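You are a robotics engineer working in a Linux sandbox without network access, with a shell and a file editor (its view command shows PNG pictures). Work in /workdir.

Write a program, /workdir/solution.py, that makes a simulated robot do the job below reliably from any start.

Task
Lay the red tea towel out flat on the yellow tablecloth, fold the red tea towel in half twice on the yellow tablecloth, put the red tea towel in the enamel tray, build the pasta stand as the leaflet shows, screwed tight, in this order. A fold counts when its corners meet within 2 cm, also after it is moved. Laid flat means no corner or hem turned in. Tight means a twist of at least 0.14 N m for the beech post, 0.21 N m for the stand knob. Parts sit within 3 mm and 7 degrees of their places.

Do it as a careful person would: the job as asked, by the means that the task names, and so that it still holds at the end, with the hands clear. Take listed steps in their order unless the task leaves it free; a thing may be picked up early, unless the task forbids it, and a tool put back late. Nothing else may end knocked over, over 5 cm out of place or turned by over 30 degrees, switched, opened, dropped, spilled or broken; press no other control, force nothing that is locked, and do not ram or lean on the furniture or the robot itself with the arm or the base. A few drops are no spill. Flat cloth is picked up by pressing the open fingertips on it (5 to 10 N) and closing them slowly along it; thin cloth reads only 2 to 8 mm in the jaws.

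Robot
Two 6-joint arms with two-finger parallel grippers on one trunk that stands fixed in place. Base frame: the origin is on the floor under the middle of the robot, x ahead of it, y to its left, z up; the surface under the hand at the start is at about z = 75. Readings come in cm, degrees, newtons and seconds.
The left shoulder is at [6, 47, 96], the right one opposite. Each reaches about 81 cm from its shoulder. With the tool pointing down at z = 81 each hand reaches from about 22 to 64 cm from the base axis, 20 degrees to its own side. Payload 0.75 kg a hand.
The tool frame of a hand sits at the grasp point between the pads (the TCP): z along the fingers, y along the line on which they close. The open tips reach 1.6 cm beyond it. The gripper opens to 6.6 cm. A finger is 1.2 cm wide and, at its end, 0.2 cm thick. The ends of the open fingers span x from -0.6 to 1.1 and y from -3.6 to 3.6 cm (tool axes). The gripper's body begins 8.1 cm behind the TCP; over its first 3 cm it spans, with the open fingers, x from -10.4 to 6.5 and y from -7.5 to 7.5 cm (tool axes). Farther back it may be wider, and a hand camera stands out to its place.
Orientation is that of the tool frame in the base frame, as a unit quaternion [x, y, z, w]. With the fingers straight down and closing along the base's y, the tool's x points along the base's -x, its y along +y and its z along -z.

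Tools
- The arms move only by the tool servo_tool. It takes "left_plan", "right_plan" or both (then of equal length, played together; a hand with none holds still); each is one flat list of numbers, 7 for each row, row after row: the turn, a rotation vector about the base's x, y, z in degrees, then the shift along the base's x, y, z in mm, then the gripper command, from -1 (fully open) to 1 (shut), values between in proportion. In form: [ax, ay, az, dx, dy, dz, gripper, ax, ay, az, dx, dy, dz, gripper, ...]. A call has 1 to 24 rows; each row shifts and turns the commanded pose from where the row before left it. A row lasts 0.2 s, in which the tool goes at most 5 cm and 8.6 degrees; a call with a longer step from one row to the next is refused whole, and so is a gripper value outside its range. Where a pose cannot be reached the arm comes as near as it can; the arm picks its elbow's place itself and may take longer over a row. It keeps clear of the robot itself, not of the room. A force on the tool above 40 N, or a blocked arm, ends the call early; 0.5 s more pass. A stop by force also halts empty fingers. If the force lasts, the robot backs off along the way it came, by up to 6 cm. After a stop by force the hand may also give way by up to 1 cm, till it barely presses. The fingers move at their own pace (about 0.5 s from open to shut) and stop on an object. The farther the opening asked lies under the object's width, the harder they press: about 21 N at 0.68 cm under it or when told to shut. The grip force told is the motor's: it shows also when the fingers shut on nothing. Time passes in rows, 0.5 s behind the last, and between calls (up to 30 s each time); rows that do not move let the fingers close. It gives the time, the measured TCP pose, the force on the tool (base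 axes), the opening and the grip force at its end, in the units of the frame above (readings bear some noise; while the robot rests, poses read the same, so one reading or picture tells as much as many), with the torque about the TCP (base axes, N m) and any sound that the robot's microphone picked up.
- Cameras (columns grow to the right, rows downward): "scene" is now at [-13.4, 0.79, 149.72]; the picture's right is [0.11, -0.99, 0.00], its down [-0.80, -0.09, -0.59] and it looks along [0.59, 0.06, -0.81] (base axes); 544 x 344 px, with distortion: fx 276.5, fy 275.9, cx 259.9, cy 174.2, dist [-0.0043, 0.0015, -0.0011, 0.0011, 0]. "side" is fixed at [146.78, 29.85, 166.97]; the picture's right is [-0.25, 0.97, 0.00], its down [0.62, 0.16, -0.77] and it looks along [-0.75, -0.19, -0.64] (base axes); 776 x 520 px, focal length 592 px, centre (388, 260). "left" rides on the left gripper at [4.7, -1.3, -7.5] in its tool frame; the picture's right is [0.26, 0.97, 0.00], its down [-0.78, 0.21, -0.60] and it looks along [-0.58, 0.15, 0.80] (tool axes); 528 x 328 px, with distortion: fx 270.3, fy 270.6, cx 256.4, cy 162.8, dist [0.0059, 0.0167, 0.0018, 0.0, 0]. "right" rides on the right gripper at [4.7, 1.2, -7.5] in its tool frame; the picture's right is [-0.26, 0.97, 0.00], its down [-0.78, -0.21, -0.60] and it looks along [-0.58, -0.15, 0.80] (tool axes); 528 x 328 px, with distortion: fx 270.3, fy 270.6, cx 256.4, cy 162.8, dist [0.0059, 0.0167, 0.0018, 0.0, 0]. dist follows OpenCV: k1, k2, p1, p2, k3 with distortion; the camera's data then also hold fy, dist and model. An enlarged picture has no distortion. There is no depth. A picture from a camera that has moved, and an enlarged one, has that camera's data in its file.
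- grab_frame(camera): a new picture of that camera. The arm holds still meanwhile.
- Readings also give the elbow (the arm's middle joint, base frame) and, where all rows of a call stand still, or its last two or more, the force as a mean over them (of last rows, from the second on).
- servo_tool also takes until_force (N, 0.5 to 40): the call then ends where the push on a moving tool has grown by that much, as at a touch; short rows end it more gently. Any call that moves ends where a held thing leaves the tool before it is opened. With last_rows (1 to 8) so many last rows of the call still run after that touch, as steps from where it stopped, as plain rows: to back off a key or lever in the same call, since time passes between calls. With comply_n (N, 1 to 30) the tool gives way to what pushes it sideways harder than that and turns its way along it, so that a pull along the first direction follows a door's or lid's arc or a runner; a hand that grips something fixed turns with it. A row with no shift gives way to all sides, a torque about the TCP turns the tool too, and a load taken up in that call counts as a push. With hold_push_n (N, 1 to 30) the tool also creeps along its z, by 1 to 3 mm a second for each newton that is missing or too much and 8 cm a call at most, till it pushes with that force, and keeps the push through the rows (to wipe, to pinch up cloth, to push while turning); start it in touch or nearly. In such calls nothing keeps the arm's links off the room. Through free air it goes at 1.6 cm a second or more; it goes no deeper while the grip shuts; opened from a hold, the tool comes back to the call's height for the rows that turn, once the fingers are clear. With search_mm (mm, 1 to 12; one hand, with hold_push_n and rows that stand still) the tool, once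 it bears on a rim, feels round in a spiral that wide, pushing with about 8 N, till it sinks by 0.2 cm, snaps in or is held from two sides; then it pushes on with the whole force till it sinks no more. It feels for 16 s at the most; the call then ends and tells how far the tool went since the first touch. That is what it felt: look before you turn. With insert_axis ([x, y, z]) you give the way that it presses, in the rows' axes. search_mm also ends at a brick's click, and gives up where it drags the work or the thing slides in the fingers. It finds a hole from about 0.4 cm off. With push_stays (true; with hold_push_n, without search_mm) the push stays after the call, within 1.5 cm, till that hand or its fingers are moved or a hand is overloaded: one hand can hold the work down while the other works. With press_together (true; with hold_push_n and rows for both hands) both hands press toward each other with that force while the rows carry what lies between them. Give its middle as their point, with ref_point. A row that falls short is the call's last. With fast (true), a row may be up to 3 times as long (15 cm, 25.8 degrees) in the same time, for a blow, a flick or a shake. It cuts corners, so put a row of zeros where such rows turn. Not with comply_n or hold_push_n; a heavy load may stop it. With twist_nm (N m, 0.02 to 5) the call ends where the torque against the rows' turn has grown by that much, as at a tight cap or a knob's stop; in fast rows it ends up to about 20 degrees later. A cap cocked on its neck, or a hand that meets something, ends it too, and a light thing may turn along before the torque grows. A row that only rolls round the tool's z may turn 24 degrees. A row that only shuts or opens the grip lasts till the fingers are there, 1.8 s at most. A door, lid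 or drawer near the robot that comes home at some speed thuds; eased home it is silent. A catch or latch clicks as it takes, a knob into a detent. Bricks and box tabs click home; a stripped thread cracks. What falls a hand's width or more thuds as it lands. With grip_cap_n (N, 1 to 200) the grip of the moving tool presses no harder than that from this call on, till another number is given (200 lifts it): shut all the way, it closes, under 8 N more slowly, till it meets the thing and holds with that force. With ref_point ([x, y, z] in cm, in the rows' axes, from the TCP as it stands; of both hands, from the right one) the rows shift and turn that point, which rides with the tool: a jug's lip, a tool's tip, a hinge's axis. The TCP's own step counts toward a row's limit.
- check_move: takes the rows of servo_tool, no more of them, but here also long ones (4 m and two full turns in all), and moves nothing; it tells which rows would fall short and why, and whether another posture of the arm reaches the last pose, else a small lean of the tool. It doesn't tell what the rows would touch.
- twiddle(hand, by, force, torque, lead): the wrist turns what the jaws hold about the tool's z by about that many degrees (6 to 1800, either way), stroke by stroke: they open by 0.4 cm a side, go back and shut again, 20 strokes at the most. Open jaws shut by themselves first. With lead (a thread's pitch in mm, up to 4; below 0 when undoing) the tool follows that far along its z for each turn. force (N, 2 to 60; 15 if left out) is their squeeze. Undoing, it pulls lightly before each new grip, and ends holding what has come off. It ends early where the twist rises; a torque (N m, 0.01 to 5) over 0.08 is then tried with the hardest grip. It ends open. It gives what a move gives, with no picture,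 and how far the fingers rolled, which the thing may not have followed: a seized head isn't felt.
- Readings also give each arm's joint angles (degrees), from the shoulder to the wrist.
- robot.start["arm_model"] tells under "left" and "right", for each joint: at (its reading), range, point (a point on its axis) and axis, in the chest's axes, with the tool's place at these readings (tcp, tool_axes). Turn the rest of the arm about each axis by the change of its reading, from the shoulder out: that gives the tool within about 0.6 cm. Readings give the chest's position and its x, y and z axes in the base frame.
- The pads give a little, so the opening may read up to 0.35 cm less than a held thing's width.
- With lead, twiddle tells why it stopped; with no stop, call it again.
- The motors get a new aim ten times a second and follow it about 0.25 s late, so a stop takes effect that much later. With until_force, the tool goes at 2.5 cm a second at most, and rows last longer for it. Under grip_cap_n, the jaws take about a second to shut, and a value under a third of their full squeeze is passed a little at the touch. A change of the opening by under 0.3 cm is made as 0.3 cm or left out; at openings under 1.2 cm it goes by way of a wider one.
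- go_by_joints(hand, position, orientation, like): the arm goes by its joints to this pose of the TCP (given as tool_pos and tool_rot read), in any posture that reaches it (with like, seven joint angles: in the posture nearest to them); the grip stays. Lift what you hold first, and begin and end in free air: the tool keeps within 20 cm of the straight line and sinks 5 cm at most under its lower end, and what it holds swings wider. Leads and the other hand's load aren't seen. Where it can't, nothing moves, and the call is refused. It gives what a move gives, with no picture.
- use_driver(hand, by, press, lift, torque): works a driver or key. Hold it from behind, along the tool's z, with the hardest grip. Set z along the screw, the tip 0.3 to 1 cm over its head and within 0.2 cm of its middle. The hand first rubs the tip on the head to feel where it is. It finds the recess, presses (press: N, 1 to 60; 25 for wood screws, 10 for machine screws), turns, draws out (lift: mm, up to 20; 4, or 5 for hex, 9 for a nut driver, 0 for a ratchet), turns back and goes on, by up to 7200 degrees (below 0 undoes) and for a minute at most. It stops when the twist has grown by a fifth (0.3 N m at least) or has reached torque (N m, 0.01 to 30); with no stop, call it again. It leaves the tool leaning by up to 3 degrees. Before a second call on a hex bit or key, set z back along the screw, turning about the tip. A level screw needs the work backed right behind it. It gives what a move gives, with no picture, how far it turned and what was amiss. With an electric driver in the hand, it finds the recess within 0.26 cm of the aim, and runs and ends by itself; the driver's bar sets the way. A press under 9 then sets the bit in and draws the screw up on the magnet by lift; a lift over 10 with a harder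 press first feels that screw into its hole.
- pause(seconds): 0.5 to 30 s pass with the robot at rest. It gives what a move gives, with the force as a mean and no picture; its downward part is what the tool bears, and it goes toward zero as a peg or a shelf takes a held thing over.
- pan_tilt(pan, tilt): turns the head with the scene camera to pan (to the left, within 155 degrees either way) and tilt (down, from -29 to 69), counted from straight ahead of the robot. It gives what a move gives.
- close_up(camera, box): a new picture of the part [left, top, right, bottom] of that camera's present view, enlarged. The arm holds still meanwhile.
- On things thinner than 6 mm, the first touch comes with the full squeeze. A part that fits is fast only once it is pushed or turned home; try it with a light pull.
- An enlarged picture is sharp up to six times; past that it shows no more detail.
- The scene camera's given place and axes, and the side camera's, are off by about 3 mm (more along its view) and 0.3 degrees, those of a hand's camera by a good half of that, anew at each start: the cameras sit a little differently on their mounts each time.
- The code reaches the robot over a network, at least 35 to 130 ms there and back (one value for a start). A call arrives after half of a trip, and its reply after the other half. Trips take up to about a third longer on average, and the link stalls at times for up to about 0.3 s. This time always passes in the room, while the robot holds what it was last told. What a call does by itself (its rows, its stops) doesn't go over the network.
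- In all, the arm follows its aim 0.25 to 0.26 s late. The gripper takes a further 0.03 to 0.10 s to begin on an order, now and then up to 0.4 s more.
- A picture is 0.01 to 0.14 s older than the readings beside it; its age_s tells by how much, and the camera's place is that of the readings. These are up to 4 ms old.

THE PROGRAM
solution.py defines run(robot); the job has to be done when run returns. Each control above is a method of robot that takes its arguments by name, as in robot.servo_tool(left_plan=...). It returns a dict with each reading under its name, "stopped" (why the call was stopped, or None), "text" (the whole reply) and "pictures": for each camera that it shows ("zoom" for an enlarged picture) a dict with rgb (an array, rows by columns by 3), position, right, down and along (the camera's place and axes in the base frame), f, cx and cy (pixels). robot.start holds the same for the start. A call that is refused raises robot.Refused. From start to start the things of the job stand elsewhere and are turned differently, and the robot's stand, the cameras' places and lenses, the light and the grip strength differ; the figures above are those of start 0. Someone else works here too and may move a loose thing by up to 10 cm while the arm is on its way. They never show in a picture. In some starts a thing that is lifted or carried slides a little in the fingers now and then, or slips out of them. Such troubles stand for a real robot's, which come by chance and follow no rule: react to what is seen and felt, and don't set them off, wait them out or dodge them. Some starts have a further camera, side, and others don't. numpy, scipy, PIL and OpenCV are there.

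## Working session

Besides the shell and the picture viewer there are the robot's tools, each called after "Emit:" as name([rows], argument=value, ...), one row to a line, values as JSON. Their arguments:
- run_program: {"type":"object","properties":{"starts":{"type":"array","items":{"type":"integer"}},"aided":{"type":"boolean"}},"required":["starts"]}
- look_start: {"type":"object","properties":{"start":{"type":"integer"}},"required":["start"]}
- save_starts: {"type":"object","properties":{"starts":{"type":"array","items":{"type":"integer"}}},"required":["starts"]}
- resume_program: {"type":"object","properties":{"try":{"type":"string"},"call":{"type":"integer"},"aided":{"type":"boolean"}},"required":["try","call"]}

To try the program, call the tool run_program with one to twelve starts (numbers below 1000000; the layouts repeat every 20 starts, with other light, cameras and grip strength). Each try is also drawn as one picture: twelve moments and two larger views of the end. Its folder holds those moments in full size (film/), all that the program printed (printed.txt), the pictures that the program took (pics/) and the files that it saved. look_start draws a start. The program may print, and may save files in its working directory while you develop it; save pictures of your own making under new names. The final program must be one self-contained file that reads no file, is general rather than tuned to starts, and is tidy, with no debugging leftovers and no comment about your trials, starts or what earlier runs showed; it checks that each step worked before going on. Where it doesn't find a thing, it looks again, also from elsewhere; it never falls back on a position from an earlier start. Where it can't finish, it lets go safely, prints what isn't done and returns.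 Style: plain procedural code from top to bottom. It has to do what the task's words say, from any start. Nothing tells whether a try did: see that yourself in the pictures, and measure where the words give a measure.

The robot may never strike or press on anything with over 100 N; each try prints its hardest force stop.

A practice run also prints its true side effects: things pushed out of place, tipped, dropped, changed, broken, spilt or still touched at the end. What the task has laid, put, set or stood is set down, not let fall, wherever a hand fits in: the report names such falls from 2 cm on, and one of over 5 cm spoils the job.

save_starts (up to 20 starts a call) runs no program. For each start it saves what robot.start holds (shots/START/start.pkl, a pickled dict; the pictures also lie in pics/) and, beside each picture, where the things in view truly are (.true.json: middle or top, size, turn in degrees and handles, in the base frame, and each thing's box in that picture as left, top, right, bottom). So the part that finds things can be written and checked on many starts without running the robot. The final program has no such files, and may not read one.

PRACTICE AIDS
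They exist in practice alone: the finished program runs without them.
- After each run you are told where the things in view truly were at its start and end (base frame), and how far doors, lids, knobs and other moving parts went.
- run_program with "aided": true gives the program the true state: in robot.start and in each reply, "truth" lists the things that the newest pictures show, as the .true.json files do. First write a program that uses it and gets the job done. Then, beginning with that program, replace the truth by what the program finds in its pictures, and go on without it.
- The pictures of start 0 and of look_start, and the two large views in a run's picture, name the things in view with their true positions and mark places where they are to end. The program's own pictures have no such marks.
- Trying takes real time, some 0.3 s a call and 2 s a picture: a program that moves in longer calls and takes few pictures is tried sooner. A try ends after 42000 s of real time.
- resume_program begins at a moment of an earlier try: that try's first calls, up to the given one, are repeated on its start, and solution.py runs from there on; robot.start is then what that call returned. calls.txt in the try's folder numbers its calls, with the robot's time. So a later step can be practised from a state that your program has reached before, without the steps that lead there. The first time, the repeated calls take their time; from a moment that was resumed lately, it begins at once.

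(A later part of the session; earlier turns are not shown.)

Emit:
run_program(starts=[380,382,384,385,387,392,393,395,396,397,398,399], aided=true)

```text
start 380: the program ran to its end; ended at 622 s after 347 calls; force stops 0; side effects: none; picture: runs/167_start380/film.png
truly, at the start (base frame, cm): red tea towel middle [46.5, 27.4, 76.0], its own corners [[29.7, 34.5, 75.1], [28.4, 21.3, 75.1], [63.8, 21.8, 75.1], [61.5, 36.3, 75.1]], 51% lying open; yellow tablecloth top [58.6, 16.1, 75.0], turned -90.0 degrees; towel tray top [39.6, 48.6, 75.4], turned -75.0 degrees; marble foot middle [50.1, 3.1, 77.6], turned -90.0 degrees; walnut hub middle [34.6, 5.1, 77.0], turned -90.0 degrees; brass washer middle [49.1, -12.9, 76.9], turned -90.0 degrees; drying rod middle [36.1, -2.4, 77.1], turned -90.0 degrees; drying rod middle [36.1, -6.2, 77.1], turned -90.0 degrees; drying rod middle [36.1, -10.0, 77.1], turned -90.0 degrees; drying rod middle [36.1, -13.8, 77.1], turned -90.0 degrees; drying rod middle [36.1, -17.6, 77.1], turned -90.0 degrees; drying rod middle [36.1, -21.4, 77.1], turned -90.0 degrees; drying rod middle [36.1, -25.2, 77.1], turned -90.0 degrees; drying rod middle [36.1, -29.0, 77.1], turned -90.0 degrees; beech post middle [55.6, -17.8, 77.7], turned 0.0 degrees; stand knob middle [49.1, -20.9, 77.4], turned -90.0 degrees
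truly, at the end (base frame, cm): red tea towel middle [39.1, 48.9, 75.8], its own corners [[47.1, 56.9, 76.3], [45.6, 57.7, 75.6], [44.9, 57.6, 75.7], [46.1, 57.1, 75.8]], 28% lying open; yellow tablecloth top [58.6, 16.1, 75.0], turned -90.0 degrees; towel tray top [41.0, 47.9, 75.4], turned -74.0 degrees; marble foot middle [50.1, 3.1, 77.6], turned -90.0 degrees; walnut hub middle [34.6, 5.1, 77.0], turned -90.0 degrees; brass washer middle [49.1, -12.9, 76.9], turned -90.0 degrees; drying rod middle [36.1, -2.4, 77.1], turned -90.0 degrees; drying rod middle [36.1, -6.2, 77.1], turned -90.0 degrees; drying rod middle [36.1, -10.0, 77.1], turned -90.0 degrees; drying rod middle [36.1, -13.8, 77.1], turned -90.0 degrees; drying rod middle [36.1, -17.6, 77.1], turned -90.0 degrees; drying rod middle [36.1, -21.4, 77.1], turned -90.0 degrees; drying rod middle [36.1, -25.2, 77.1], turned -90.0 degrees; drying rod middle [36.1, -29.0, 77.1], turned -90.0 degrees; beech post middle [55.6, -17.8, 77.7], turned 0.0 degrees; stand knob middle [49.1, -20.9, 77.4], turned -90.0 degrees
Trying again: the tray did not come along.
The folded towel is in the tray and the pasta stand is built.

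start 382: the program ran to its end; ended at 625 s after 360 calls; force stops 0; side effects: none; picture: runs/167_start382/film.png
truly, at the start (base frame, cm): red tea towel middle [39.4, 23.3, 76.2], its own corners [[22.1, 29.7, 75.1], [22.0, 16.5, 75.1], [56.8, 18.7, 75.1], [54.0, 33.0, 75.1]], 48% lying open; yellow tablecloth top [58.6, 16.1, 75.0], turned -90.0 degrees; towel tray top [41.1, 51.1, 75.4], turned -90.0 degrees; marble foot middle [50.1, 3.1, 77.6], turned -90.0 degrees; walnut hub middle [34.6, 5.1, 77.0], turned -90.0 degrees; brass washer middle [49.1, -12.9, 76.9], turned -90.0 degrees; drying rod middle [36.1, -2.4, 77.1], turned -90.0 degrees; drying rod middle [36.1, -6.2, 77.1], turned -90.0 degrees; drying rod middle [36.1, -10.0, 77.1], turned -90.0 degrees; drying rod middle [36.1, -13.8, 77.1], turned -90.0 degrees; drying rod middle [36.1, -17.6, 77.1], turned -90.0 degrees; drying rod middle [36.1, -21.4, 77.1], turned -90.0 degrees; drying rod middle [36.1, -25.2, 77.1], turned -90.0 degrees; drying rod middle [36.1, -29.0, 77.1], turned -90.0 degrees; beech post middle [55.6, -17.8, 77.7], turned 0.0 degrees; stand knob middle [49.1, -20.9, 77.4], turned -90.0 degrees
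truly, at the end (base frame, cm): red tea towel middle [39.9, 52.9, 75.8], its own corners [[49.5, 58.9, 76.1], [48.7, 59.5, 76.1], [48.3, 59.7, 76.1], [48.3, 59.8, 76.3]], 25% lying open; yellow tablecloth top [58.6, 16.1, 75.0], turned -90.0 degrees; towel tray top [40.6, 50.9, 75.4], turned -90.0 degrees; marble foot middle [50.1, 3.1, 77.6], turned -90.0 degrees; walnut hub middle [34.6, 5.1, 77.0], turned -90.0 degrees; brass washer middle [49.1, -12.9, 76.9], turned -90.0 degrees; drying rod middle [36.1, -2.4, 77.1], turned -90.0 degrees; drying rod middle [36.1, -6.2, 77.1], turned -90.0 degrees; drying rod middle [36.1, -10.0, 77.1], turned -90.0 degrees; drying rod middle [36.1, -13.8, 77.1], turned -90.0 degrees; drying rod middle [36.1, -17.6, 77.1], turned -90.0 degrees; drying rod middle [36.1, -21.4, 77.1], turned -90.0 degrees; drying rod middle [36.1, -25.2, 77.1], turned -90.0 degrees; drying rod middle [36.1, -29.0, 77.1], turned -90.0 degrees; beech post middle [55.6, -17.8, 77.7], turned 0.0 degrees; stand knob middle [49.1, -20.9, 77.4], turned -90.0 degrees
The folded towel is in the tray and the pasta stand is built.

start 384: the program ran to its end; ended at 707 s after 382 calls; force stops 0; side effects: none; picture: runs/167_start384/film.png
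truly, at the start (base frame, cm): red tea towel middle [41.8, 24.1, 75.9], its own corners [[25.4, 31.3, 75.1], [23.8, 18.0, 75.1], [59.0, 18.5, 75.1], [56.8, 32.9, 75.1]], 52% lying open; yellow tablecloth top [58.6, 16.1, 75.0], turned -90.0 degrees; towel tray top [40.9, 46.1, 75.4], turned -87.0 degrees; marble foot middle [50.1, 3.1, 77.6], turned -90.0 degrees; walnut hub middle [34.6, 5.1, 77.0], turned -90.0 degrees; brass washer middle [49.1, -12.9, 76.9], turned -90.0 degrees; drying rod middle [36.1, -2.4, 77.1], turned -90.0 degrees; drying rod middle [36.1, -6.2, 77.1], turned -90.0 degrees; drying rod middle [36.1, -10.0, 77.1], turned -90.0 degrees; drying rod middle [36.1, -13.8, 77.1], turned -90.0 degrees; drying rod middle [36.1, -17.6, 77.1], turned -90.0 degrees; drying rod middle [36.1, -21.4, 77.1], turned -90.0 degrees; drying rod middle [36.1, -25.2, 77.1], turned -90.0 degrees; drying rod middle [36.1, -29.0, 77.1], turned -90.0 degrees; beech post middle [55.6, -17.8, 77.7], turned 0.0 degrees; stand knob middle [49.1, -20.9, 77.4], turned -90.0 degrees
truly, at the end (base frame, cm): red tea towel middle [39.2, 47.6, 75.9], its own corners [[47.5, 54.2, 76.2], [47.7, 55.3, 76.7], [47.1, 55.3, 76.6], [46.7, 54.8, 76.5]], 28% lying open; yellow tablecloth top [58.6, 16.1, 75.0], turned -90.0 degrees; towel tray top [40.7, 45.8, 75.4], turned -87.0 degrees; marble foot middle [50.1, 3.1, 77.6], turned -90.0 degrees; walnut hub middle [34.6, 5.1, 77.0], turned -90.0 degrees; brass washer middle [49.1, -12.9, 76.9], turned -90.0 degrees; drying rod middle [36.1, -2.4, 77.1], turned -90.0 degrees; drying rod middle [36.1, -6.2, 77.1], turned -90.0 degrees; drying rod middle [36.1, -10.0, 77.1], turned -90.0 degrees; drying rod middle [36.1,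 -13.8, 77.1], turned -90.0 degrees; drying rod middle [36.1, -17.6, 77.1], turned -90.0 degrees; drying rod middle [36.1, -21.4, 77.1], turned -90.0 degrees; drying rod middle [36.1, -25.2, 77.1], turned -90.0 degrees; drying rod middle [36.1, -29.0, 77.1], turned -90.0 degrees; beech post middle [55.6, -17.8, 77.7], turned 0.0 degrees; stand knob middle [49.1, -20.9, 77.4], turned -90.0 degrees
Trying again: the towel does not lie flat.
The folded towel is in the tray and the pasta stand is built.

start 385: the program ran to its end; ended at 656 s after 366 calls; force stops 0; side effects: none; picture: runs/167_start385/film.png
truly, at the start (base frame, cm): red tea towel middle [47.1, 25.1, 76.2], its own corners [[30.8, 33.2, 75.1], [29.1, 20.2, 75.1], [63.6, 18.9, 75.1], [62.8, 33.0, 75.1]], 48% lying open; yellow tablecloth top [58.6, 16.1, 75.0], turned -90.0 degrees; towel tray top [40.6, 48.4, 75.4], turned -86.0 degrees; marble foot middle [50.1, 3.1, 77.6], turned -90.0 degrees; walnut hub middle [34.6, 5.1, 77.0], turned -90.0 degrees; brass washer middle [49.1, -12.9, 76.9], turned -90.0 degrees; drying rod middle [36.1, -2.4, 77.1], turned -90.0 degrees; drying rod middle [36.1, -6.2, 77.1], turned -90.0 degrees; drying rod middle [36.1, -10.0, 77.1], turned -90.0 degrees; drying rod middle [36.1, -13.8, 77.1], turned -90.0 degrees; drying rod middle [36.1, -17.6, 77.1], turned -90.0 degrees; drying rod middle [36.1, -21.4, 77.1], turned -90.0 degrees; drying rod middle [36.1, -25.2, 77.1], turned -90.0 degrees; drying rod middle [36.1, -29.0, 77.1], turned -90.0 degrees; beech post middle [55.6, -17.8, 77.7], turned 0.0 degrees; stand knob middle [49.1, -20.9, 77.4], turned -90.0 degrees
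truly, at the end (base frame, cm): red tea towel middle [38.8, 50.6, 75.8], its own corners [[47.7, 56.9, 76.1], [47.6, 58.2, 75.5], [47.2, 57.8, 75.7], [46.7, 58.2, 75.8]], 27% lying open; yellow tablecloth top [58.6, 16.1, 75.0], turned -90.0 degrees; towel tray top [40.6, 48.4, 75.4], turned -86.0 degrees; marble foot middle [50.1, 3.1, 77.6], turned -90.0 degrees; walnut hub middle [34.6, 5.1, 77.0], turned -90.0 degrees; brass washer middle [49.1, -12.9, 76.9], turned -90.0 degrees; drying rod middle [36.1, -2.5, 77.1], turned -90.0 degrees; drying rod middle [36.1, -6.3, 77.1], turned -90.0 degrees; drying rod middle [36.1, -10.1, 77.1], turned -90.0 degrees; drying rod middle [36.1, -13.9, 77.1], turned -90.0 degrees; drying rod middle [36.1, -17.7, 77.1], turned -90.0 degrees; drying rod middle [36.1, -21.5, 77.1], turned -90.0 degrees; drying rod middle [36.1, -25.3, 77.1], turned -90.0 degrees; drying rod middle [36.1, -29.1, 77.1], turned -90.0 degrees; beech post middle [55.6, -17.8, 77.7], turned 0.0 degrees; stand knob middle [49.1, -20.9, 77.4], turned -90.0 degrees
Trying again: the towel does not lie flat.
The folded towel is in the tray and the pasta stand is built.

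start 387: the program ran to its end; ended at 721 s after 404 calls; force stops 0; side effects: towel tray was pushed out of place; pasta towel is still touched; picture: runs/167_start387/film.png
truly, at the start (base frame, cm): red tea towel middle [41.6, 25.1, 76.1], its own corners [[24.3, 31.3, 75.1], [24.4, 18.0, 75.1], [59.0, 21.0, 75.1], [56.0, 35.0, 75.1]], 49% lying open; yellow tablecloth top [58.6, 16.1, 75.0], turned -90.0 degrees; towel tray top [40.8, 50.9, 75.4], turned -93.0 degrees; marble foot middle [50.1, 3.1, 77.6], turned -90.0 degrees; walnut hub middle [34.6, 5.1, 77.0], turned -90.0 degrees; brass washer middle [49.1, -12.9, 76.9], turned -90.0 degrees; drying rod middle [36.1, -2.4, 77.1], turned -90.0 degrees; drying rod middle [36.1, -6.2, 77.1], turned -90.0 degrees; drying rod middle [36.1, -10.0, 77.1], turned -90.0 degrees; drying rod middle [36.1, -13.8, 77.1], turned -90.0 degrees; drying rod middle [36.1, -17.6, 77.1], turned -90.0 degrees; drying rod middle [36.1, -21.4, 77.1], turned -90.0 degrees; drying rod middle [36.1, -25.2, 77.1], turned -90.0 degrees; drying rod middle [36.1, -29.0, 77.1], turned -90.0 degrees; beech post middle [55.6, -17.8, 77.7], turned 0.0 degrees; stand knob middle [49.1, -20.9, 77.4], turned -90.0 degrees
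truly, at the end (base frame, cm): red tea towel middle [53.7, 54.3, 91.3], its own corners [[53.8, 56.6, 102.3], [52.7, 56.6, 102.1], [52.6, 56.2, 101.8], [52.6, 56.2, 102.2]], 11% lying open; yellow tablecloth top [58.6, 16.1, 75.0], turned -90.0 degrees; towel tray top [53.6, 62.1, 75.4], turned -2.0 degrees; marble foot middle [50.0, 3.1, 77.6], turned -90.0 degrees; walnut hub middle [34.5, 5.1, 77.0], turned -90.0 degrees; brass washer middle [49.0, -12.9, 76.9], turned -90.0 degrees; drying rod middle [36.0, -2.5, 77.1], turned -90.0 degrees; drying rod middle [36.0, -6.3, 77.1], turned -90.0 degrees; drying rod middle [36.0, -10.1, 77.1], turned -90.0 degrees; drying rod middle [36.0, -13.9, 77.1], turned -90.0 degrees; drying rod middle [36.0, -17.7, 77.1], turned -90.0 degrees; drying rod middle [36.1, -21.5, 77.1], turned -90.0 degrees; drying rod middle [36.1, -25.3, 77.1], turned -90.0 degrees; drying rod middle [36.1, -29.1, 77.1], turned -90.0 degrees; beech post middle [55.5, -17.7, 77.7], turned 0.0 degrees; stand knob middle [49.0, -20.9, 77.4], turned -90.0 degrees
Trying again: a hand did not get hold of the towel.
Trying again: the towel does not lie flat.
Trying again: a hand did not get hold of the towel.
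CRASH time limit

start 392: the program ran to its end; ended at 668 s after 373 calls; force stops 0; side effects: towel tray was pushed out of place; pasta towel is still touched; picture: runs/167_start392/film.png
truly, at the start (base frame, cm): red tea towel middle [41.4, 25.3, 75.9], its own corners [[23.9, 29.8, 75.1], [24.5, 16.4, 75.1], [59.3, 22.5, 75.1], [54.8, 36.4, 75.1]], 51% lying open; yellow tablecloth top [58.6, 16.1, 75.0], turned -90.0 degrees; towel tray top [39.7, 45.4, 75.4], turned -90.0 degrees; marble foot middle [50.1, 3.1, 77.6], turned -90.0 degrees; walnut hub middle [34.6, 5.1, 77.0], turned -90.0 degrees; brass washer middle [49.1, -12.9, 76.9], turned -90.0 degrees; drying rod middle [36.1, -2.4, 77.1], turned -90.0 degrees; drying rod middle [36.1, -6.2, 77.1], turned -90.0 degrees; drying rod middle [36.1, -10.0, 77.1], turned -90.0 degrees; drying rod middle [36.1, -13.8, 77.1], turned -90.0 degrees; drying rod middle [36.1, -17.6, 77.1], turned -90.0 degrees; drying rod middle [36.1, -21.4, 77.1], turned -90.0 degrees; drying rod middle [36.1, -25.2, 77.1], turned -90.0 degrees; drying rod middle [36.1, -29.0, 77.1], turned -90.0 degrees; beech post middle [55.6, -17.8, 77.7], turned 0.0 degrees; stand knob middle [49.1, -20.9, 77.4], turned -90.0 degrees
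truly, at the end (base frame, cm): red tea towel middle [35.3, 22.6, 76.9], its own corners [[53.0, 27.4, 75.1], [50.4, 20.4, 75.1], [23.4, 14.4, 79.3], [22.2, 28.4, 79.8]], 52% lying open; yellow tablecloth top [58.6, 16.1, 75.0], turned -90.0 degrees; towel tray top [53.4, 62.1, 75.4], turned -1.0 degrees; marble foot middle [50.1, 3.1, 77.6], turned -90.0 degrees; walnut hub middle [34.6, 5.1, 77.0], turned -90.0 degrees; brass washer middle [49.1, -12.9, 76.9], turned -90.0 degrees; drying rod middle [36.1, -2.5, 77.1], turned -90.0 degrees; drying rod middle [36.1, -6.3, 77.1], turned -90.0 degrees; drying rod middle [36.1, -10.1, 77.1], turned -90.0 degrees; drying rod middle [36.1, -13.9, 77.1], turned -90.0 degrees; drying rod middle [36.1, -17.7, 77.1], turned -90.0 degrees; drying rod middle [36.1, -21.5, 77.1], turned -90.0 degrees; drying rod middle [36.1, -25.3, 77.1], turned -90.0 degrees; drying rod middle [36.1, -29.1, 77.1], turned -90.0 degrees; beech post middle [55.6, -17.8, 77.7], turned 0.0 degrees; stand knob middle [49.1, -20.9, 77.4], turned -90.0 degrees
Trying again: the towel does not lie flat.
Trying again: the towel does not lie flat.
Trying again: the right arm does not reach [31.0, 20.0, 77.0].
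Trying again: the towel does not lie flat.
Trying again: the towel does not lie flat.
Trying again: the towel does not lie flat.
CRASH time limit

start 393: the program ran to its end; ended at 706 s after 390 calls; force stops 0; side effects: towel tray was pushed out of place; pasta towel is still touched; picture: runs/167_start393/film.png
truly, at the start (base frame, cm): red tea towel middle [41.7, 27.0, 76.1], its own corners [[24.7, 33.5, 75.1], [24.1, 20.6, 75.1], [59.2, 22.1, 75.1], [56.5, 36.4, 75.1]], 49% lying open; yellow tablecloth top [58.6, 16.1, 75.0], turned -90.0 degrees; towel tray top [40.6, 49.4, 75.4], turned -82.0 degrees; marble foot middle [50.1, 3.1, 77.6], turned -90.0 degrees; walnut hub middle [34.6, 5.1, 77.0], turned -90.0 degrees; brass washer middle [49.1, -12.9, 76.9], turned -90.0 degrees; drying rod middle [36.1, -2.4, 77.1], turned -90.0 degrees; drying rod middle [36.1, -6.2, 77.1], turned -90.0 degrees; drying rod middle [36.1, -10.0, 77.1], turned -90.0 degrees; drying rod middle [36.1, -13.8, 77.1], turned -90.0 degrees; drying rod middle [36.1, -17.6, 77.1], turned -90.0 degrees; drying rod middle [36.1, -21.4, 77.1], turned -90.0 degrees; drying rod middle [36.1, -25.2, 77.1], turned -90.0 degrees; drying rod middle [36.1, -29.0, 77.1], turned -90.0 degrees; beech post middle [55.6, -17.8, 77.7], turned 0.0 degrees; stand knob middle [49.1, -20.9, 77.4], turned -90.0 degrees
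truly, at the end (base frame, cm): red tea towel middle [55.3, 54.0, 81.6], its own corners [[53.0, 59.7, 91.1], [52.8, 58.9, 88.9], [52.3, 59.1, 90.3], [52.0, 58.9, 90.8]], 19% lying open; yellow tablecloth top [58.6, 16.1, 75.0], turned -90.0 degrees; towel tray top [53.2, 62.0, 75.4], turned -4.0 degrees; marble foot middle [49.2, 2.9, 77.6], turned -89.0 degrees; walnut hub middle [33.8, 4.6, 77.0], turned -89.0 degrees; brass washer middle [48.6, -13.1, 76.9], turned -89.0 degrees; drying rod middle [35.4, -2.9, 77.1], turned -89.0 degrees; drying rod middle [35.5, -6.7, 77.1], turned -89.0 degrees; drying rod middle [35.6, -10.5, 77.1], turned -89.0 degrees; drying rod middle [35.6, -14.3, 77.1], turned -89.0 degrees; drying rod middle [35.7, -18.1, 77.1], turned -89.0 degrees; drying rod middle [35.8, -21.9, 77.1], turned -89.0 degrees; drying rod middle [35.9, -25.7, 77.1], turned -89.0 degrees; drying rod middle [36.0, -29.5, 77.1], turned -89.0 degrees; beech post middle [55.2, -17.8, 77.7], turned 1.0 degrees; stand knob middle [48.8, -21.1, 77.4], turned -89.0 degrees
Trying again: the towel does not lie flat.
Trying again: the towel slipped from a hand.
CRASH time limit

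start 395: the program ran to its end; ended at 723 s after 398 calls; force stops 0; side effects: towel tray was pushed out of place; pasta towel is still touched; picture: runs/167_start395/film.png
truly, at the start (base frame, cm): red tea towel middle [42.2, 25.4, 75.9], its own corners [[24.9, 30.6, 75.1], [24.9, 17.2, 75.1], [59.9, 22.0, 75.1], [56.0, 35.9, 75.1]], 51% lying open; yellow tablecloth top [58.6, 16.1, 75.0], turned -90.0 degrees; towel tray top [37.7, 53.9, 75.4], turned -94.0 degrees; marble foot middle [50.1, 3.1, 77.6], turned -90.0 degrees; walnut hub middle [34.6, 5.1, 77.0], turned -90.0 degrees; brass washer middle [49.1, -12.9, 76.9], turned -90.0 degrees; drying rod middle [36.1, -2.4, 77.1], turned -90.0 degrees; drying rod middle [36.1, -6.2, 77.1], turned -90.0 degrees; drying rod middle [36.1, -10.0, 77.1], turned -90.0 degrees; drying rod middle [36.1, -13.8, 77.1], turned -90.0 degrees; drying rod middle [36.1, -17.6, 77.1], turned -90.0 degrees; drying rod middle [36.1, -21.4, 77.1], turned -90.0 degrees; drying rod middle [36.1, -25.2, 77.1], turned -90.0 degrees; drying rod middle [36.1, -29.0, 77.1], turned -90.0 degrees; beech post middle [55.6, -17.8, 77.7], turned 0.0 degrees; stand knob middle [49.1, -20.9, 77.4], turned -90.0 degrees
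truly, at the end (base frame, cm): red tea towel middle [51.0, 61.1, 76.4], its own corners [[48.1, 68.3, 80.4], [47.2, 68.6, 80.6], [47.0, 68.1, 80.6], [46.8, 68.3, 81.2]], 24% lying open; yellow tablecloth top [58.6, 16.1, 75.0], turned -90.0 degrees; towel tray top [53.6, 62.1, 75.4], turned -3.0 degrees; marble foot middle [50.1, 3.1, 77.6], turned -90.0 degrees; walnut hub middle [35.1, 5.0, 77.0], turned -90.0 degrees; brass washer middle [49.1, -12.9, 76.9], turned -90.0 degrees; drying rod middle [36.1, -2.4, 77.1], turned -90.0 degrees; drying rod middle [36.1, -6.2, 77.1], turned -90.0 degrees; drying rod middle [36.1, -10.0, 77.1], turned -90.0 degrees; drying rod middle [36.1, -13.8, 77.1], turned -90.0 degrees; drying rod middle [36.1, -17.6, 77.1], turned -90.0 degrees; drying rod middle [36.1, -21.4, 77.1], turned -90.0 degrees; drying rod middle [36.1, -25.2, 77.1], turned -90.0 degrees; drying rod middle [36.1, -29.0, 77.1], turned -90.0 degrees; beech post middle [55.6, -17.7, 77.7], turned 0.0 degrees; stand knob middle [49.1, -20.9, 77.4], turned -90.0 degrees
Trying again: the towel does not lie flat.
CRASH time limit

start 396: the program ran to its end; ended at 738 s after 421 calls; force stops 0; side effects: towel tray was pushed out of place; pasta towel is still touched; picture: runs/167_start396/film.png
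truly, at the start (base frame, cm): red tea towel middle [42.5, 25.8, 76.1], its own corners [[25.9, 33.3, 75.1], [24.6, 20.5, 75.1], [59.5, 19.3, 75.1], [58.1, 34.1, 75.1]], 48% lying open; yellow tablecloth top [58.6, 16.1, 75.0], turned -90.0 degrees; towel tray top [38.9, 52.1, 75.4], turned -83.0 degrees; marble foot middle [50.1, 3.1, 77.6], turned -90.0 degrees; walnut hub middle [34.6, 5.1, 77.0], turned -90.0 degrees; brass washer middle [49.1, -12.9, 76.9], turned -90.0 degrees; drying rod middle [36.1, -2.4, 77.1], turned -90.0 degrees; drying rod middle [36.1, -6.2, 77.1], turned -90.0 degrees; drying rod middle [36.1, -10.0, 77.1], turned -90.0 degrees; drying rod middle [36.1, -13.8, 77.1], turned -90.0 degrees; drying rod middle [36.1, -17.6, 77.1], turned -90.0 degrees; drying rod middle [36.1, -21.4, 77.1], turned -90.0 degrees; drying rod middle [36.1, -25.2, 77.1], turned -90.0 degrees; drying rod middle [36.1, -29.0, 77.1], turned -90.0 degrees; beech post middle [55.6, -17.8, 77.7], turned 0.0 degrees; stand knob middle [49.1, -20.9, 77.4], turned -90.0 degrees
truly, at the end (base frame, cm): red tea towel middle [31.2, 70.0, 75.5], its own corners [[31.2, 81.8, 76.0], [31.1, 79.9, 75.3], [30.4, 80.3, 75.8], [29.9, 80.8, 76.4]], 27% lying open; yellow tablecloth top [58.6, 16.1, 75.0], turned -90.0 degrees; towel tray top [53.5, 62.0, 75.4], turned -1.0 degrees; marble foot middle [50.1, 3.1, 77.6], turned -90.0 degrees; walnut hub middle [34.6, 5.1, 77.0], turned -90.0 degrees; brass washer middle [49.1, -12.9, 76.9], turned -90.0 degrees; drying rod middle [36.1, -2.4, 77.1], turned -90.0 degrees; drying rod middle [36.1, -6.2, 77.1], turned -90.0 degrees; drying rod middle [36.1, -10.0, 77.1], turned -90.0 degrees; drying rod middle [36.1, -13.8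, 77.1], turned -90.0 degrees; drying rod middle [36.1, -17.6, 77.1], turned -90.0 degrees; drying rod middle [36.1, -21.4, 77.1], turned -90.0 degrees; drying rod middle [36.1, -25.2, 77.1], turned -90.0 degrees; drying rod middle [36.1, -29.0, 77.1], turned -90.0 degrees; beech post middle [55.6, -17.8, 77.7], turned 0.0 degrees; stand knob middle [49.1, -20.9, 77.4], turned -90.0 degrees
Trying again: the towel does not lie flat.
Trying again: the towel does not lie flat.
CRASH time limit

start 397: the program ran to its end; ended at 677 s after 371 calls; force stops 0; side effects: none; picture: runs/167_start397/film.png
truly, at the start (base frame, cm): red tea towel middle [39.3, 22.4, 76.1], its own corners [[22.5, 29.3, 75.1], [21.6, 16.4, 75.1], [56.5, 17.0, 75.1], [54.3, 31.4, 75.1]], 48% lying open; yellow tablecloth top [58.6, 11.1, 75.0], turned -90.0 degrees; towel tray top [40.9, 42.7, 75.4], turned -98.0 degrees; marble foot middle [50.1, -1.9, 77.6], turned -90.0 degrees; walnut hub middle [34.6, 0.1, 77.0], turned -90.0 degrees; brass washer middle [49.1, -17.9, 76.9], turned -90.0 degrees; drying rod middle [36.1, -7.4, 77.1], turned -90.0 degrees; drying rod middle [36.1, -11.2, 77.1], turned -90.0 degrees; drying rod middle [36.1, -15.0, 77.1], turned -90.0 degrees; drying rod middle [36.1, -18.8, 77.1], turned -90.0 degrees; drying rod middle [36.1, -22.6, 77.1], turned -90.0 degrees; drying rod middle [36.1, -26.4, 77.1], turned -90.0 degrees; drying rod middle [36.1, -30.2, 77.1], turned -90.0 degrees; drying rod middle [36.1, -34.0, 77.1], turned -90.0 degrees; beech post middle [55.6, -22.8, 77.7], turned 0.0 degrees; stand knob middle [49.1, -25.9, 77.4], turned -90.0 degrees
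truly, at the end (base frame, cm): red tea towel middle [40.3, 44.4, 75.8], its own corners [[50.2, 49.4, 76.1], [50.2, 50.3, 75.5], [49.4, 50.2, 75.7], [49.2, 50.4, 75.8]], 27% lying open; yellow tablecloth top [58.6, 11.1, 75.0], turned -90.0 degrees; towel tray top [41.0, 42.4, 75.4], turned -98.0 degrees; marble foot middle [50.1, -1.9, 77.6], turned -90.0 degrees; walnut hub middle [34.6, 0.1, 77.0], turned -90.0 degrees; brass washer middle [49.1, -17.9, 76.9], turned -90.0 degrees; drying rod middle [36.1, -7.4, 77.1], turned -90.0 degrees; drying rod middle [36.1, -11.2, 77.1], turned -90.0 degrees; drying rod middle [36.1, -15.0, 77.1], turned -90.0 degrees; drying rod middle [36.1, -18.8, 77.1], turned -90.0 degrees; drying rod middle [36.1, -22.6, 77.1], turned -90.0 degrees; drying rod middle [36.1, -26.4, 77.1], turned -90.0 degrees; drying rod middle [36.1, -30.2, 77.1], turned -90.0 degrees; drying rod middle [36.1, -34.0, 77.1], turned -90.0 degrees; beech post middle [55.6, -22.8, 77.7], turned 0.0 degrees; stand knob middle [49.1, -25.9, 77.4], turned -90.0 degrees
The folded towel is in the tray and the pasta stand is built.

start 398: the program ran to its end; ended at 672 s after 384 calls; force stops 0; side effects: none; picture: runs/167_start398/film.png
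truly, at the start (base frame, cm): red tea towel middle [46.9, 29.4, 75.9], its own corners [[29.8, 34.6, 75.1], [29.6, 21.4, 75.1], [64.5, 25.8, 75.1], [61.0, 39.8, 75.1]], 52% lying open; yellow tablecloth top [58.6, 21.1, 75.0], turned -90.0 degrees; towel tray top [41.7, 56.5, 75.4], turned -95.0 degrees; marble foot middle [50.1, 8.1, 77.6], turned -90.0 degrees; walnut hub middle [34.6, 10.1, 77.0], turned -90.0 degrees; brass washer middle [49.1, -7.9, 76.9], turned -90.0 degrees; drying rod middle [36.1, 2.6, 77.1], turned -90.0 degrees; drying rod middle [36.1, -1.2, 77.1], turned -90.0 degrees; drying rod middle [36.1, -5.0, 77.1], turned -90.0 degrees; drying rod middle [36.1, -8.8, 77.1], turned -90.0 degrees; drying rod middle [36.1, -12.6, 77.1], turned -90.0 degrees; drying rod middle [36.1, -16.4, 77.1], turned -90.0 degrees; drying rod middle [36.1, -20.2, 77.1], turned -90.0 degrees; drying rod middle [36.1, -24.0, 77.1], turned -90.0 degrees; beech post middle [55.6, -12.8, 77.7], turned 0.0 degrees; stand knob middle [49.1, -15.9, 77.4], turned -90.0 degrees
truly, at the end (base frame, cm): red tea towel middle [40.0, 59.7, 76.0], its own corners [[49.7, 63.7, 76.7], [49.6, 65.3, 77.0], [49.2, 65.2, 77.2], [49.0, 64.8, 76.8]], 26% lying open; yellow tablecloth top [58.6, 21.1, 75.0], turned -90.0 degrees; towel tray top [41.4, 56.6, 75.4], turned -95.0 degrees; marble foot middle [50.1, 3.7, 77.6], turned -89.0 degrees; walnut hub middle [34.6, 5.5, 77.0], turned -89.0 degrees; brass washer middle [49.3, -12.3, 76.9], turned -89.0 degrees; drying rod middle [36.2, -2.1, 77.1], turned -89.0 degrees; drying rod middle [36.2, -5.9, 77.1], turned -89.0 degrees; drying rod middle [36.3, -9.7, 77.1], turned -89.0 degrees; drying rod middle [36.3, -13.5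, 77.1], turned -89.0 degrees; drying rod middle [36.4, -17.3, 77.1], turned -89.0 degrees; drying rod middle [36.4, -21.1, 77.1], turned -89.0 degrees; drying rod middle [36.5, -24.9, 77.1], turned -89.0 degrees; drying rod middle [36.6, -28.7, 77.1], turned -89.0 degrees; beech post middle [55.9, -17.1, 77.7], turned 1.0 degrees; stand knob middle [49.4, -20.3, 77.4], turned -89.0 degrees
The folded towel is in the tray and the pasta stand is built.

start 399: the program ran to its end; ended at 624 s after 347 calls; force stops 0; side effects: none; picture: runs/167_start399/film.png
truly, at the start (base frame, cm): red tea towel middle [48.0, 27.8, 75.9], its own corners [[31.6, 34.5, 75.1], [30.1, 21.4, 75.1], [65.4, 22.4, 75.1], [63.0, 36.9, 75.1]], 52% lying open; yellow tablecloth top [58.6, 16.1, 75.0], turned -90.0 degrees; towel tray top [38.5, 53.4, 75.4], turned -83.0 degrees; marble foot middle [50.1, 3.1, 77.6], turned -90.0 degrees; walnut hub middle [34.6, 5.1, 77.0], turned -90.0 degrees; brass washer middle [49.1, -12.9, 76.9], turned -90.0 degrees; drying rod middle [36.1, -2.4, 77.1], turned -90.0 degrees; drying rod middle [36.1, -6.2, 77.1], turned -90.0 degrees; drying rod middle [36.1, -10.0, 77.1], turned -90.0 degrees; drying rod middle [36.1, -13.8, 77.1], turned -90.0 degrees; drying rod middle [36.1, -17.6, 77.1], turned -90.0 degrees; drying rod middle [36.1, -21.4, 77.1], turned -90.0 degrees; drying rod middle [36.1, -25.2, 77.1], turned -90.0 degrees; drying rod middle [36.1, -29.0, 77.1], turned -90.0 degrees; beech post middle [55.6, -17.8, 77.7], turned 0.0 degrees; stand knob middle [49.1, -20.9, 77.4], turned -90.0 degrees
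truly, at the end (base frame, cm): red tea towel middle [36.0, 54.8, 76.0], its own corners [[44.5, 61.5, 76.5], [44.7, 61.4, 75.5], [45.1, 61.0, 75.7], [44.0, 62.9, 76.1]], 27% lying open; yellow tablecloth top [58.6, 16.1, 75.0], turned -90.0 degrees; towel tray top [38.4, 52.8, 75.4], turned -83.0 degrees; marble foot middle [50.1, 3.1, 77.6], turned -90.0 degrees; walnut hub middle [39.1, 4.3, 77.0], turned -91.0 degrees; brass washer middle [49.1, -12.9, 76.9], turned -90.0 degrees; drying rod middle [36.1, -2.4, 77.1], turned -90.0 degrees; drying rod middle [36.1, -6.2, 77.1], turned -90.0 degrees; drying rod middle [36.1, -10.0, 77.1], turned -90.0 degrees; drying rod middle [36.1, -13.8, 77.1], turned -90.0 degrees; drying rod middle [36.1, -17.6, 77.1], turned -90.0 degrees; drying rod middle [36.1, -21.4, 77.1], turned -90.0 degrees; drying rod middle [36.1, -25.2, 77.1], turned -90.0 degrees; drying rod middle [36.1, -29.0, 77.1], turned -90.0 degrees; beech post middle [55.6, -17.8, 77.7], turned 0.0 degrees; stand knob middle [49.1, -20.9, 77.4], turned -90.0 degrees
The folded towel is in the tray and the pasta stand is built.
```

```bash
cd /workdir; python3 tmp/w2.py 167; sed -i "s/if 'end' in r:/r.setdefault('end',np.zeros(3)*np.nan);r.setdefault('W',np.nan)\n    if 'o2' in r:/" tmp/lat.py; python3 tmp/lat.py 167 | head -13; grep -H "flat?" runs/167_start*/log.txt | sed 's/runs.167_start//;s/.log.txt//' | awk -F'[][]' '{k=substr($1,1,3) substr($2,1,3); if(k!=p) print; p=k}' | cut -c1-110 | grep -v " 0.5[0-9]\?$\| 0.4[0-9]$"
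```

```text
380 grips 0.7/0.3 0.5/0.3 | F1 12.7/13.1>-0.0/0.6 12.7/14.6>0.2/0.5 12.7/15.1>0.2/0.4 12.7/15.7>0.2/0.5 12.7/16.3>0.1/0.3 12.7/16.7>0.0/0.0
    f1 seen short/over, true short/side: -0.1/-0.6 0.5/-0.3 | -0.1/-0.5 0.3/0.2  F2 7.7/7.7>0.9/0.8 8.5/7.9>0.5/0.0
    f2 1.4/0.1 in 0.1/1.1/2.4 sd 0.7/-0.6/-1.6 | 0.6/-0.3 in 0.2/0.6/1.5 sd 0.6/-0.4/-1.4 clamp 0.59 END W2.4 (-0.1 0.7 0.1) (0.7 -0.5 0.2) (1.2 -1.2 0.8)
382 grips 0.2/0.2 1.0/0.6 | F1 12.7/13.1>0.4/0.8 12.8/13.7>0.4/0.8 13.1/14.3>-0.1/0.7 13.1/15.0>-0.3/0.2
    f1 seen short/over, true short/side: 0.2/0.2 -0.6/-0.2 | 0.0/-0.8 0.4/-0.3  F2 7.7/7.7>1.8/1.1 8.7/8.0>0.7/0.5 9.2/8.7>0.4/0.2
    f2 0.6/0.2 in -0.2/-0.3/0.3 sd -0.2/-0.7/-2.0 | 0.5/0.2 in -0.3/-0.3/0.3 sd -0.1/-0.6/-2.0 clamp 0.47 END W1.6 (-0.1 0.5 0.0) (-0.3 0.5 0.2) (0.7 -0.7 0.0)
384 grips 0.7/0.2 0.4/0.4 | F1 12.7/13.1>0.3/0.5 12.7/13.9>0.4/0.6 12.7/14.6>0.2/0.7 12.7/15.4>-0.0/0.3
    f1 seen short/over, true short/side: 0.1/-0.4 0.1/0.1 | 0.5/0.0 1.3/-0.1  F2 7.7/7.7>0.6/0.7 8.2/8.4>0.3/0.3
    f2 1.2/0.1 in 0.0/0.1/1.2 sd 0.3/0.1/-0.9 | 0.4/-0.3 in 0.1/0.2/0.5 sd 0.5/0.4/-0.3 clamp 0.52 END W1.2 (0.1 0.6 0.0) (0.5 1.0 -0.1) (1.0 0.3 -0.5)
385 grips 0.5/0.2 1.1/0.5 | F1 12.7/13.1>0.0/0.8 12.7/14.2>0.2/0.9 12.7/14.7>-0.2/0.4 12.7/15.0>-0.1/0.3
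    f1 seen short/over, true short/side: -0.1/-0.3 -0.1/-0.1 | 0.1/-0.1 0.2/0.2  F2 7.7/7.7>1.2/0.8 8.5/8.4>0.8/0.7 8.8/8.8>0.2/0.4
    f2 1.4/0.1 in 0.3/-0.1/1.9 sd 0.1/0.5/-0.8 | 0.6/-0.2 in 0.2/-0.2/0.9 sd 0.1/0.4/-0.4 clamp 0.5 END W1.3 (0.2 0.3 0.1) (-0.1 0.7 0.6) (1.0 -0.0 0.3)
387 grips 0.7/0.2 0.5/0.3 | F1 12.7/13.1>-0.1/0.7 12.7/14.4>0.2/0.8 12.7/15.2>0.2/0.3 12.7/15.5>0.1/-0.4
    f1 seen short/over, true short/side: -0.0/-0.1 0.0/-0.1 | 0.1/-0.2 0.6/0.3  F2 7.7/7.7>1.0/1.1 8.2/8.4>1.0/0.7 8.6/9.0>0.4/0.4
    f2 1.5/0.3 in 0.2/-0.1/1.8 sd 0.5/0.4/-1.2 | 0.3/-0.2 in 0.1/-0.2/0.7 sd 0.4/0.2/-0.7 clamp 0.5 END None
392 grips 0.3/0.3 0.2/0.3 step step 0.3/0.3 0.3/0.3 0.3/0.3 0.4/0.2 0.4/0.3 | F1
393 grips 0.7/0.4 0.0/0.5 1.0/0.4 | F1 12.7/13.1>-0.1/0.8 12.7/14.1>0.0/0.8 12.7/14.8>-0.3/0.4 12.7/15.4>-0.4/-0.1
    f1 seen short/over, true short/side: -0.1/-0.1 -0.7/0.4 | -0.0/-0.2 0.3/0.0  F2 7.7/7.7>1.0/0.8 8.3/8.4>0.4/0.6 8.3/9.0>0.6/0.4 9.0/9.0>0.2/0.3
    f2 0.6/0.0 in 0.3/-0.1/0.7 sd 0.4/0.2/-1.0 | 0.7/0.2 in 0.3/-0.1/0.7 sd 0.4/0.2/-1.0 clamp 0.51 END None
395 grips 0.3/0.2 1.0/0.4 | F1 12.7/13.1>-0.1/0.8 12.7/14.0>0.1/0.8 12.7/14.8>-0.0/0.7 12.7/15.2>-0.2/-0.0
    f1 seen short/over, true short/side: -0.1/-0.1 0.2/-0.6 | 0.1/0.0 0.3/0.5  F2 7.7/7.7>0.3/1.4 7.7/8.5>0.7/1.2 8.2/9.0>0.4/0.8 8.2/9.5>0.3/0.3
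    f2 1.6/0.4 in 0.1/-0.4/1.6 sd 0.3/-0.1/-0.4 | 1.1/0.2 in 0.1/-0.5/0.8 sd 0.2/-0.2/0.1 clamp 0.55 END None
396 grips 0.8/0.3 0.5/0.3 | F1 12.7/13.1>0.1/0.8 12.7/13.8>0.0/0.8 12.7/14.4>-0.1/0.6 12.7/15.4>-0.1/0.0
    f1 seen short/over, true short/side: -0.2/-0.2 -0.1/-0.8 | 0.2/-0.3 -0.6/0.6  F2 7.7/7.7>1.3/0.3 8.4/7.7>1.2/0.5 8.8/8.2>0.7/0.4 9.4/8.2>0.5/0.2
    f2 0.6/0.6 in 0.0/0.1/0.4 sd 0.2/0.7/-1.5 | 0.4/0.2 in 0.0/0.1/0.4 sd 0.2/0.7/-1.5 clamp  END None
397 grips 0.5/0.2 0.6/0.3 | F1 12.7/13.1>-0.1/0.7 12.7/14.3>0.1/0.5 12.7/14.8>0.0/0.1
    f1 seen short/over, true short/side: 0.2/-0.7 0.6/-0.7 | 0.1/-0.6 0.8/1.1  F2 7.7/7.7>0.6/0.5 8.7/8.3>0.2/0.4
    f2 0.7/-0.1 in 0.0/0.0/0.9 sd 0.3/0.2/-1.1 | 0.5/-0.1 in 0.0/-0.1/0.8 sd 0.5/0.2/-1.1 clamp 0.58 END W1.4 (0.2 0.8 0.2) (0.0 1.0 0.3) (0.9 -0.0 0.6)
398 grips 0.5/0.2 1.1/0.3 | F1 12.7/13.1>0.0/0.8 12.7/14.2>0.2/0.8 12.7/14.8>0.1/0.8 12.7/15.5>-0.1/0.2
    f1 seen short/over, true short/side: -0.1/-0.2 -0.1/-0.6 | 0.1/-0.1 0.3/0.5  F2 7.7/7.7>0.5/0.8 8.3/8.3>0.3/0.4
    f2 1.5/0.0 in 0.0/0.2/2.6 sd 0.3/0.2/-1.3 | 0.5/-0.2 in -0.1/-0.1/1.4 sd 0.3/0.2/-0.7 clamp 1.66 END W1.9 (0.2 0.5 0.1) (0.7 0.7 -0.1) (1.9 -0.2 0.1)
399 grips 0.2/0.2 0.2/0.6 | F1 12.7/13.1>0.0/0.9 12.7/14.2>0.2/0.9 12.7/14.9>-0.0/0.5 12.7/15.5>-0.2/-0.1
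    f1 seen short/over, true short/side: -0.0/0.1 -0.3/-0.4 | 0.1/-0.0 -0.5/0.5  F2 7.7/7.7>1.1/1.5 7.9/8.6>0.5/0.9 7.9/9.3>0.1/1.0 7.9/9.8>-0.4/0.8 7.9/10.4>-0.0/0.2
    f2 1.7/1.2 in 0.3/-1.9/0.8 sd -0.6/0.1/-0.7 | 0.7/0.6 in 0.2/-2.0/-0.3 sd -0.7/0.1/-0.4 clamp 0.53 END W2.3 (0.4 -0.2 0.2) (-1.5 0.6 1.2) (-0.3 0.1 1.1)
380 17.8 13.0  2.4 15.6 | low  1.0 -1.0 -1.8 | rel  0.8 -0.8 -1.7 | f2  0.7 -0.6 -1.6 | ev  0.6 -0.4 -1.4 | end  0.7 -0.5 -1.2  2.4
382 18.6 13.4  2.2 15.7 | low -0.0 -0.0 -1.1 | rel  0.0 -0.5 -1.5 | f2 -0.2 -0.7 -2.0 | ev -0.1 -0.6 -2.0 | end  0.5  0.5 -0.7  1.6
384 17.9 13.1  3.2 16.3 | low  0.2  0.4 -0.8 | rel  0.3  0.0 -0.6 | f2  0.3  0.1 -0.9 | ev  0.5  0.4 -0.3 | end  0.6  1.0  0.3  1.2
385 18.4 13.3  3.3 16.6 | low  0.2  1.0  0.1 | rel  0.0  0.5 -0.7 | f2  0.1  0.5 -0.8 | ev  0.1  0.4 -0.4 | end  0.3  0.7 -0.0  1.3
387 18.4 13.2  3.5 16.8 | low  0.8  1.0 -0.7 | rel  0.6  0.5 -0.6 | f2  0.5  0.4 -1.2 | ev  0.4  0.2 -0.7 | end  nan  nan  nan  nan
393 18.5 13.3  3.6 17.0 | low  0.3  1.0 -0.4 | rel  0.3  0.3 -0.7 | f2  0.4  0.2 -1.0 | ev  0.4  0.2 -1.0 | end  nan  nan  nan  nan
395 18.5 13.3  3.5 16.8 | low  0.4  0.8 -0.0 | rel  0.4 -0.3 -0.1 | f2  0.3 -0.1 -0.4 | ev  0.2 -0.2  0.1 | end  nan  nan  nan  nan
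396 18.6 13.0  3.1 16.1 | low  0.5  1.6 -0.6 | rel  0.3  1.0 -1.2 | f2  0.2  0.7 -1.5 | ev  0.2  0.7 -1.5 | end  nan  nan  nan  nan
397 18.4 12.9  3.5 16.4 | low  0.3  0.3 -1.0 | rel  0.3  0.2 -0.6 | f2  0.3  0.2 -1.1 | ev  0.5  0.2 -1.1 | end  0.8  1.0 -0.0  1.4
398 18.3 13.3  3.0 16.4 | low  0.4  0.5 -0.7 | rel  0.4  0.3 -0.9 | f2  0.3  0.2 -1.3 | ev  0.3  0.2 -0.7 | end  0.5  0.7 -0.2  1.9
399 18.6 13.0  3.5 15.7 | low -0.3  0.7  0.1 | rel -0.3  0.5 -0.1 | f2 -0.6  0.1 -0.7 | ev -0.7  0.1 -0.4 | end -0.2  0.6  0.1  2.3
[18.43 13.25  3.27 16.38  0.33  0.69 -0.68  0.33  0.3  -0.74  0.3   0.2  -1.1   0.3   0.2  -0.7    nan   nan   nan   nan]
[0.25 0.18 0.46 0.48 0.34 0.64 0.55 0.28 0.5  0.48 0.33 0.41 0.43 0.35 0.36 0.59  nan  nan  nan  nan]
380:[194#111 389] flat? [0.79 0.03 1.39 1.06] [0.26 0.38 0.03 0.2 ] 0.93
382:[211#124 442] flat? [ 0.91 -0.09  1.57  0.82] [1.01 0.34 0.2  0.29] 0.95
384:[192#103 378] flat? [0.52 0.18 5.14 5.24] [0.15 0.34 0.31 0.21] 0.83
384:[264#143 571] flat? [0.77 0.27 0.9  1.31] [1.13 0.23 0.13 0.3 ] 0.94
385:[188#104 379] flat? [2.94 7.41 0.85 0.41] [0.65 0.39 0.21 0.76] 0.8
385:[246#139 551] flat? [1.02 0.09 1.16 1.1 ] [0.28 0.11 0.3  0.11] 0.94
387:[225#125 491] flat? [0.52 0.13 2.17 3.61] [0.18 0.13 0.04 0.17] 0.92
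387:[278#157 668] flat? [0.3  0.41 1.58 1.1 ] [0.2  0.29 0.05 0.28] 0.95
392:[186#103 421] flat? [0.96 0.17 2.33 3.88] [0.11 0.21 0.21 0.35] 0.9
392:[240#134 593] flat? [0.67 0.46 3.72 2.08] [0.   0.44 0.1  0.01] 0.93
392:[276#155 745] flat? [7.46 0.16 4.68 1.63] [0.07 0.48 0.07 0.13] 0.85
392:[364#206 993] flat? [0.46 0.03 3.67 1.57] [0.69 0.32 0.23 0.14] 0.91
393:[195#109 426] flat? [0.79 8.75 3.34 2.98] [0.2  0.26 0.18 0.19] 0.76
393:[253#146 598] flat? [1.2  0.54 1.78 1.05] [0.42 0.25 0.04 0.09] 0.94
395:[193#109 395] flat? [0.83 0.37 2.44 1.84] [0.19 0.26 0.17 0.19] 0.92
395:[266#153 612] flat? [1.04 0.02 1.11 1.65] [0.12 0.22 0.11 0.34] 0.94
396:[189#107 389] flat? [4.61 0.32 6.45 1.97] [0.21 0.15 0.14 0.21] 0.83
396:[308#182 688] flat? [ 1.06  0.04  1.27 -0.29] [1.34 0.2  0.19 0.25] 0.96
396:[375#225 895] flat? [ 1.06 -0.12  1.28  0.84] [0.56 0.32 0.08 0.07] 0.95
397:[239#132 459] flat? [0.65 0.06 1.49 0.63] [0.41 0.32 0.27 0.18] 0.94
398:[212#131 422] flat? [ 0.49 -0.11  0.79  0.64] [0.76 0.34 0.24 0.3 ] 0.95
399:[182#99 360] flat? [0.82 0.24 1.45 0.84] [0.21 0.22 0.06 0.31] 0.94
```

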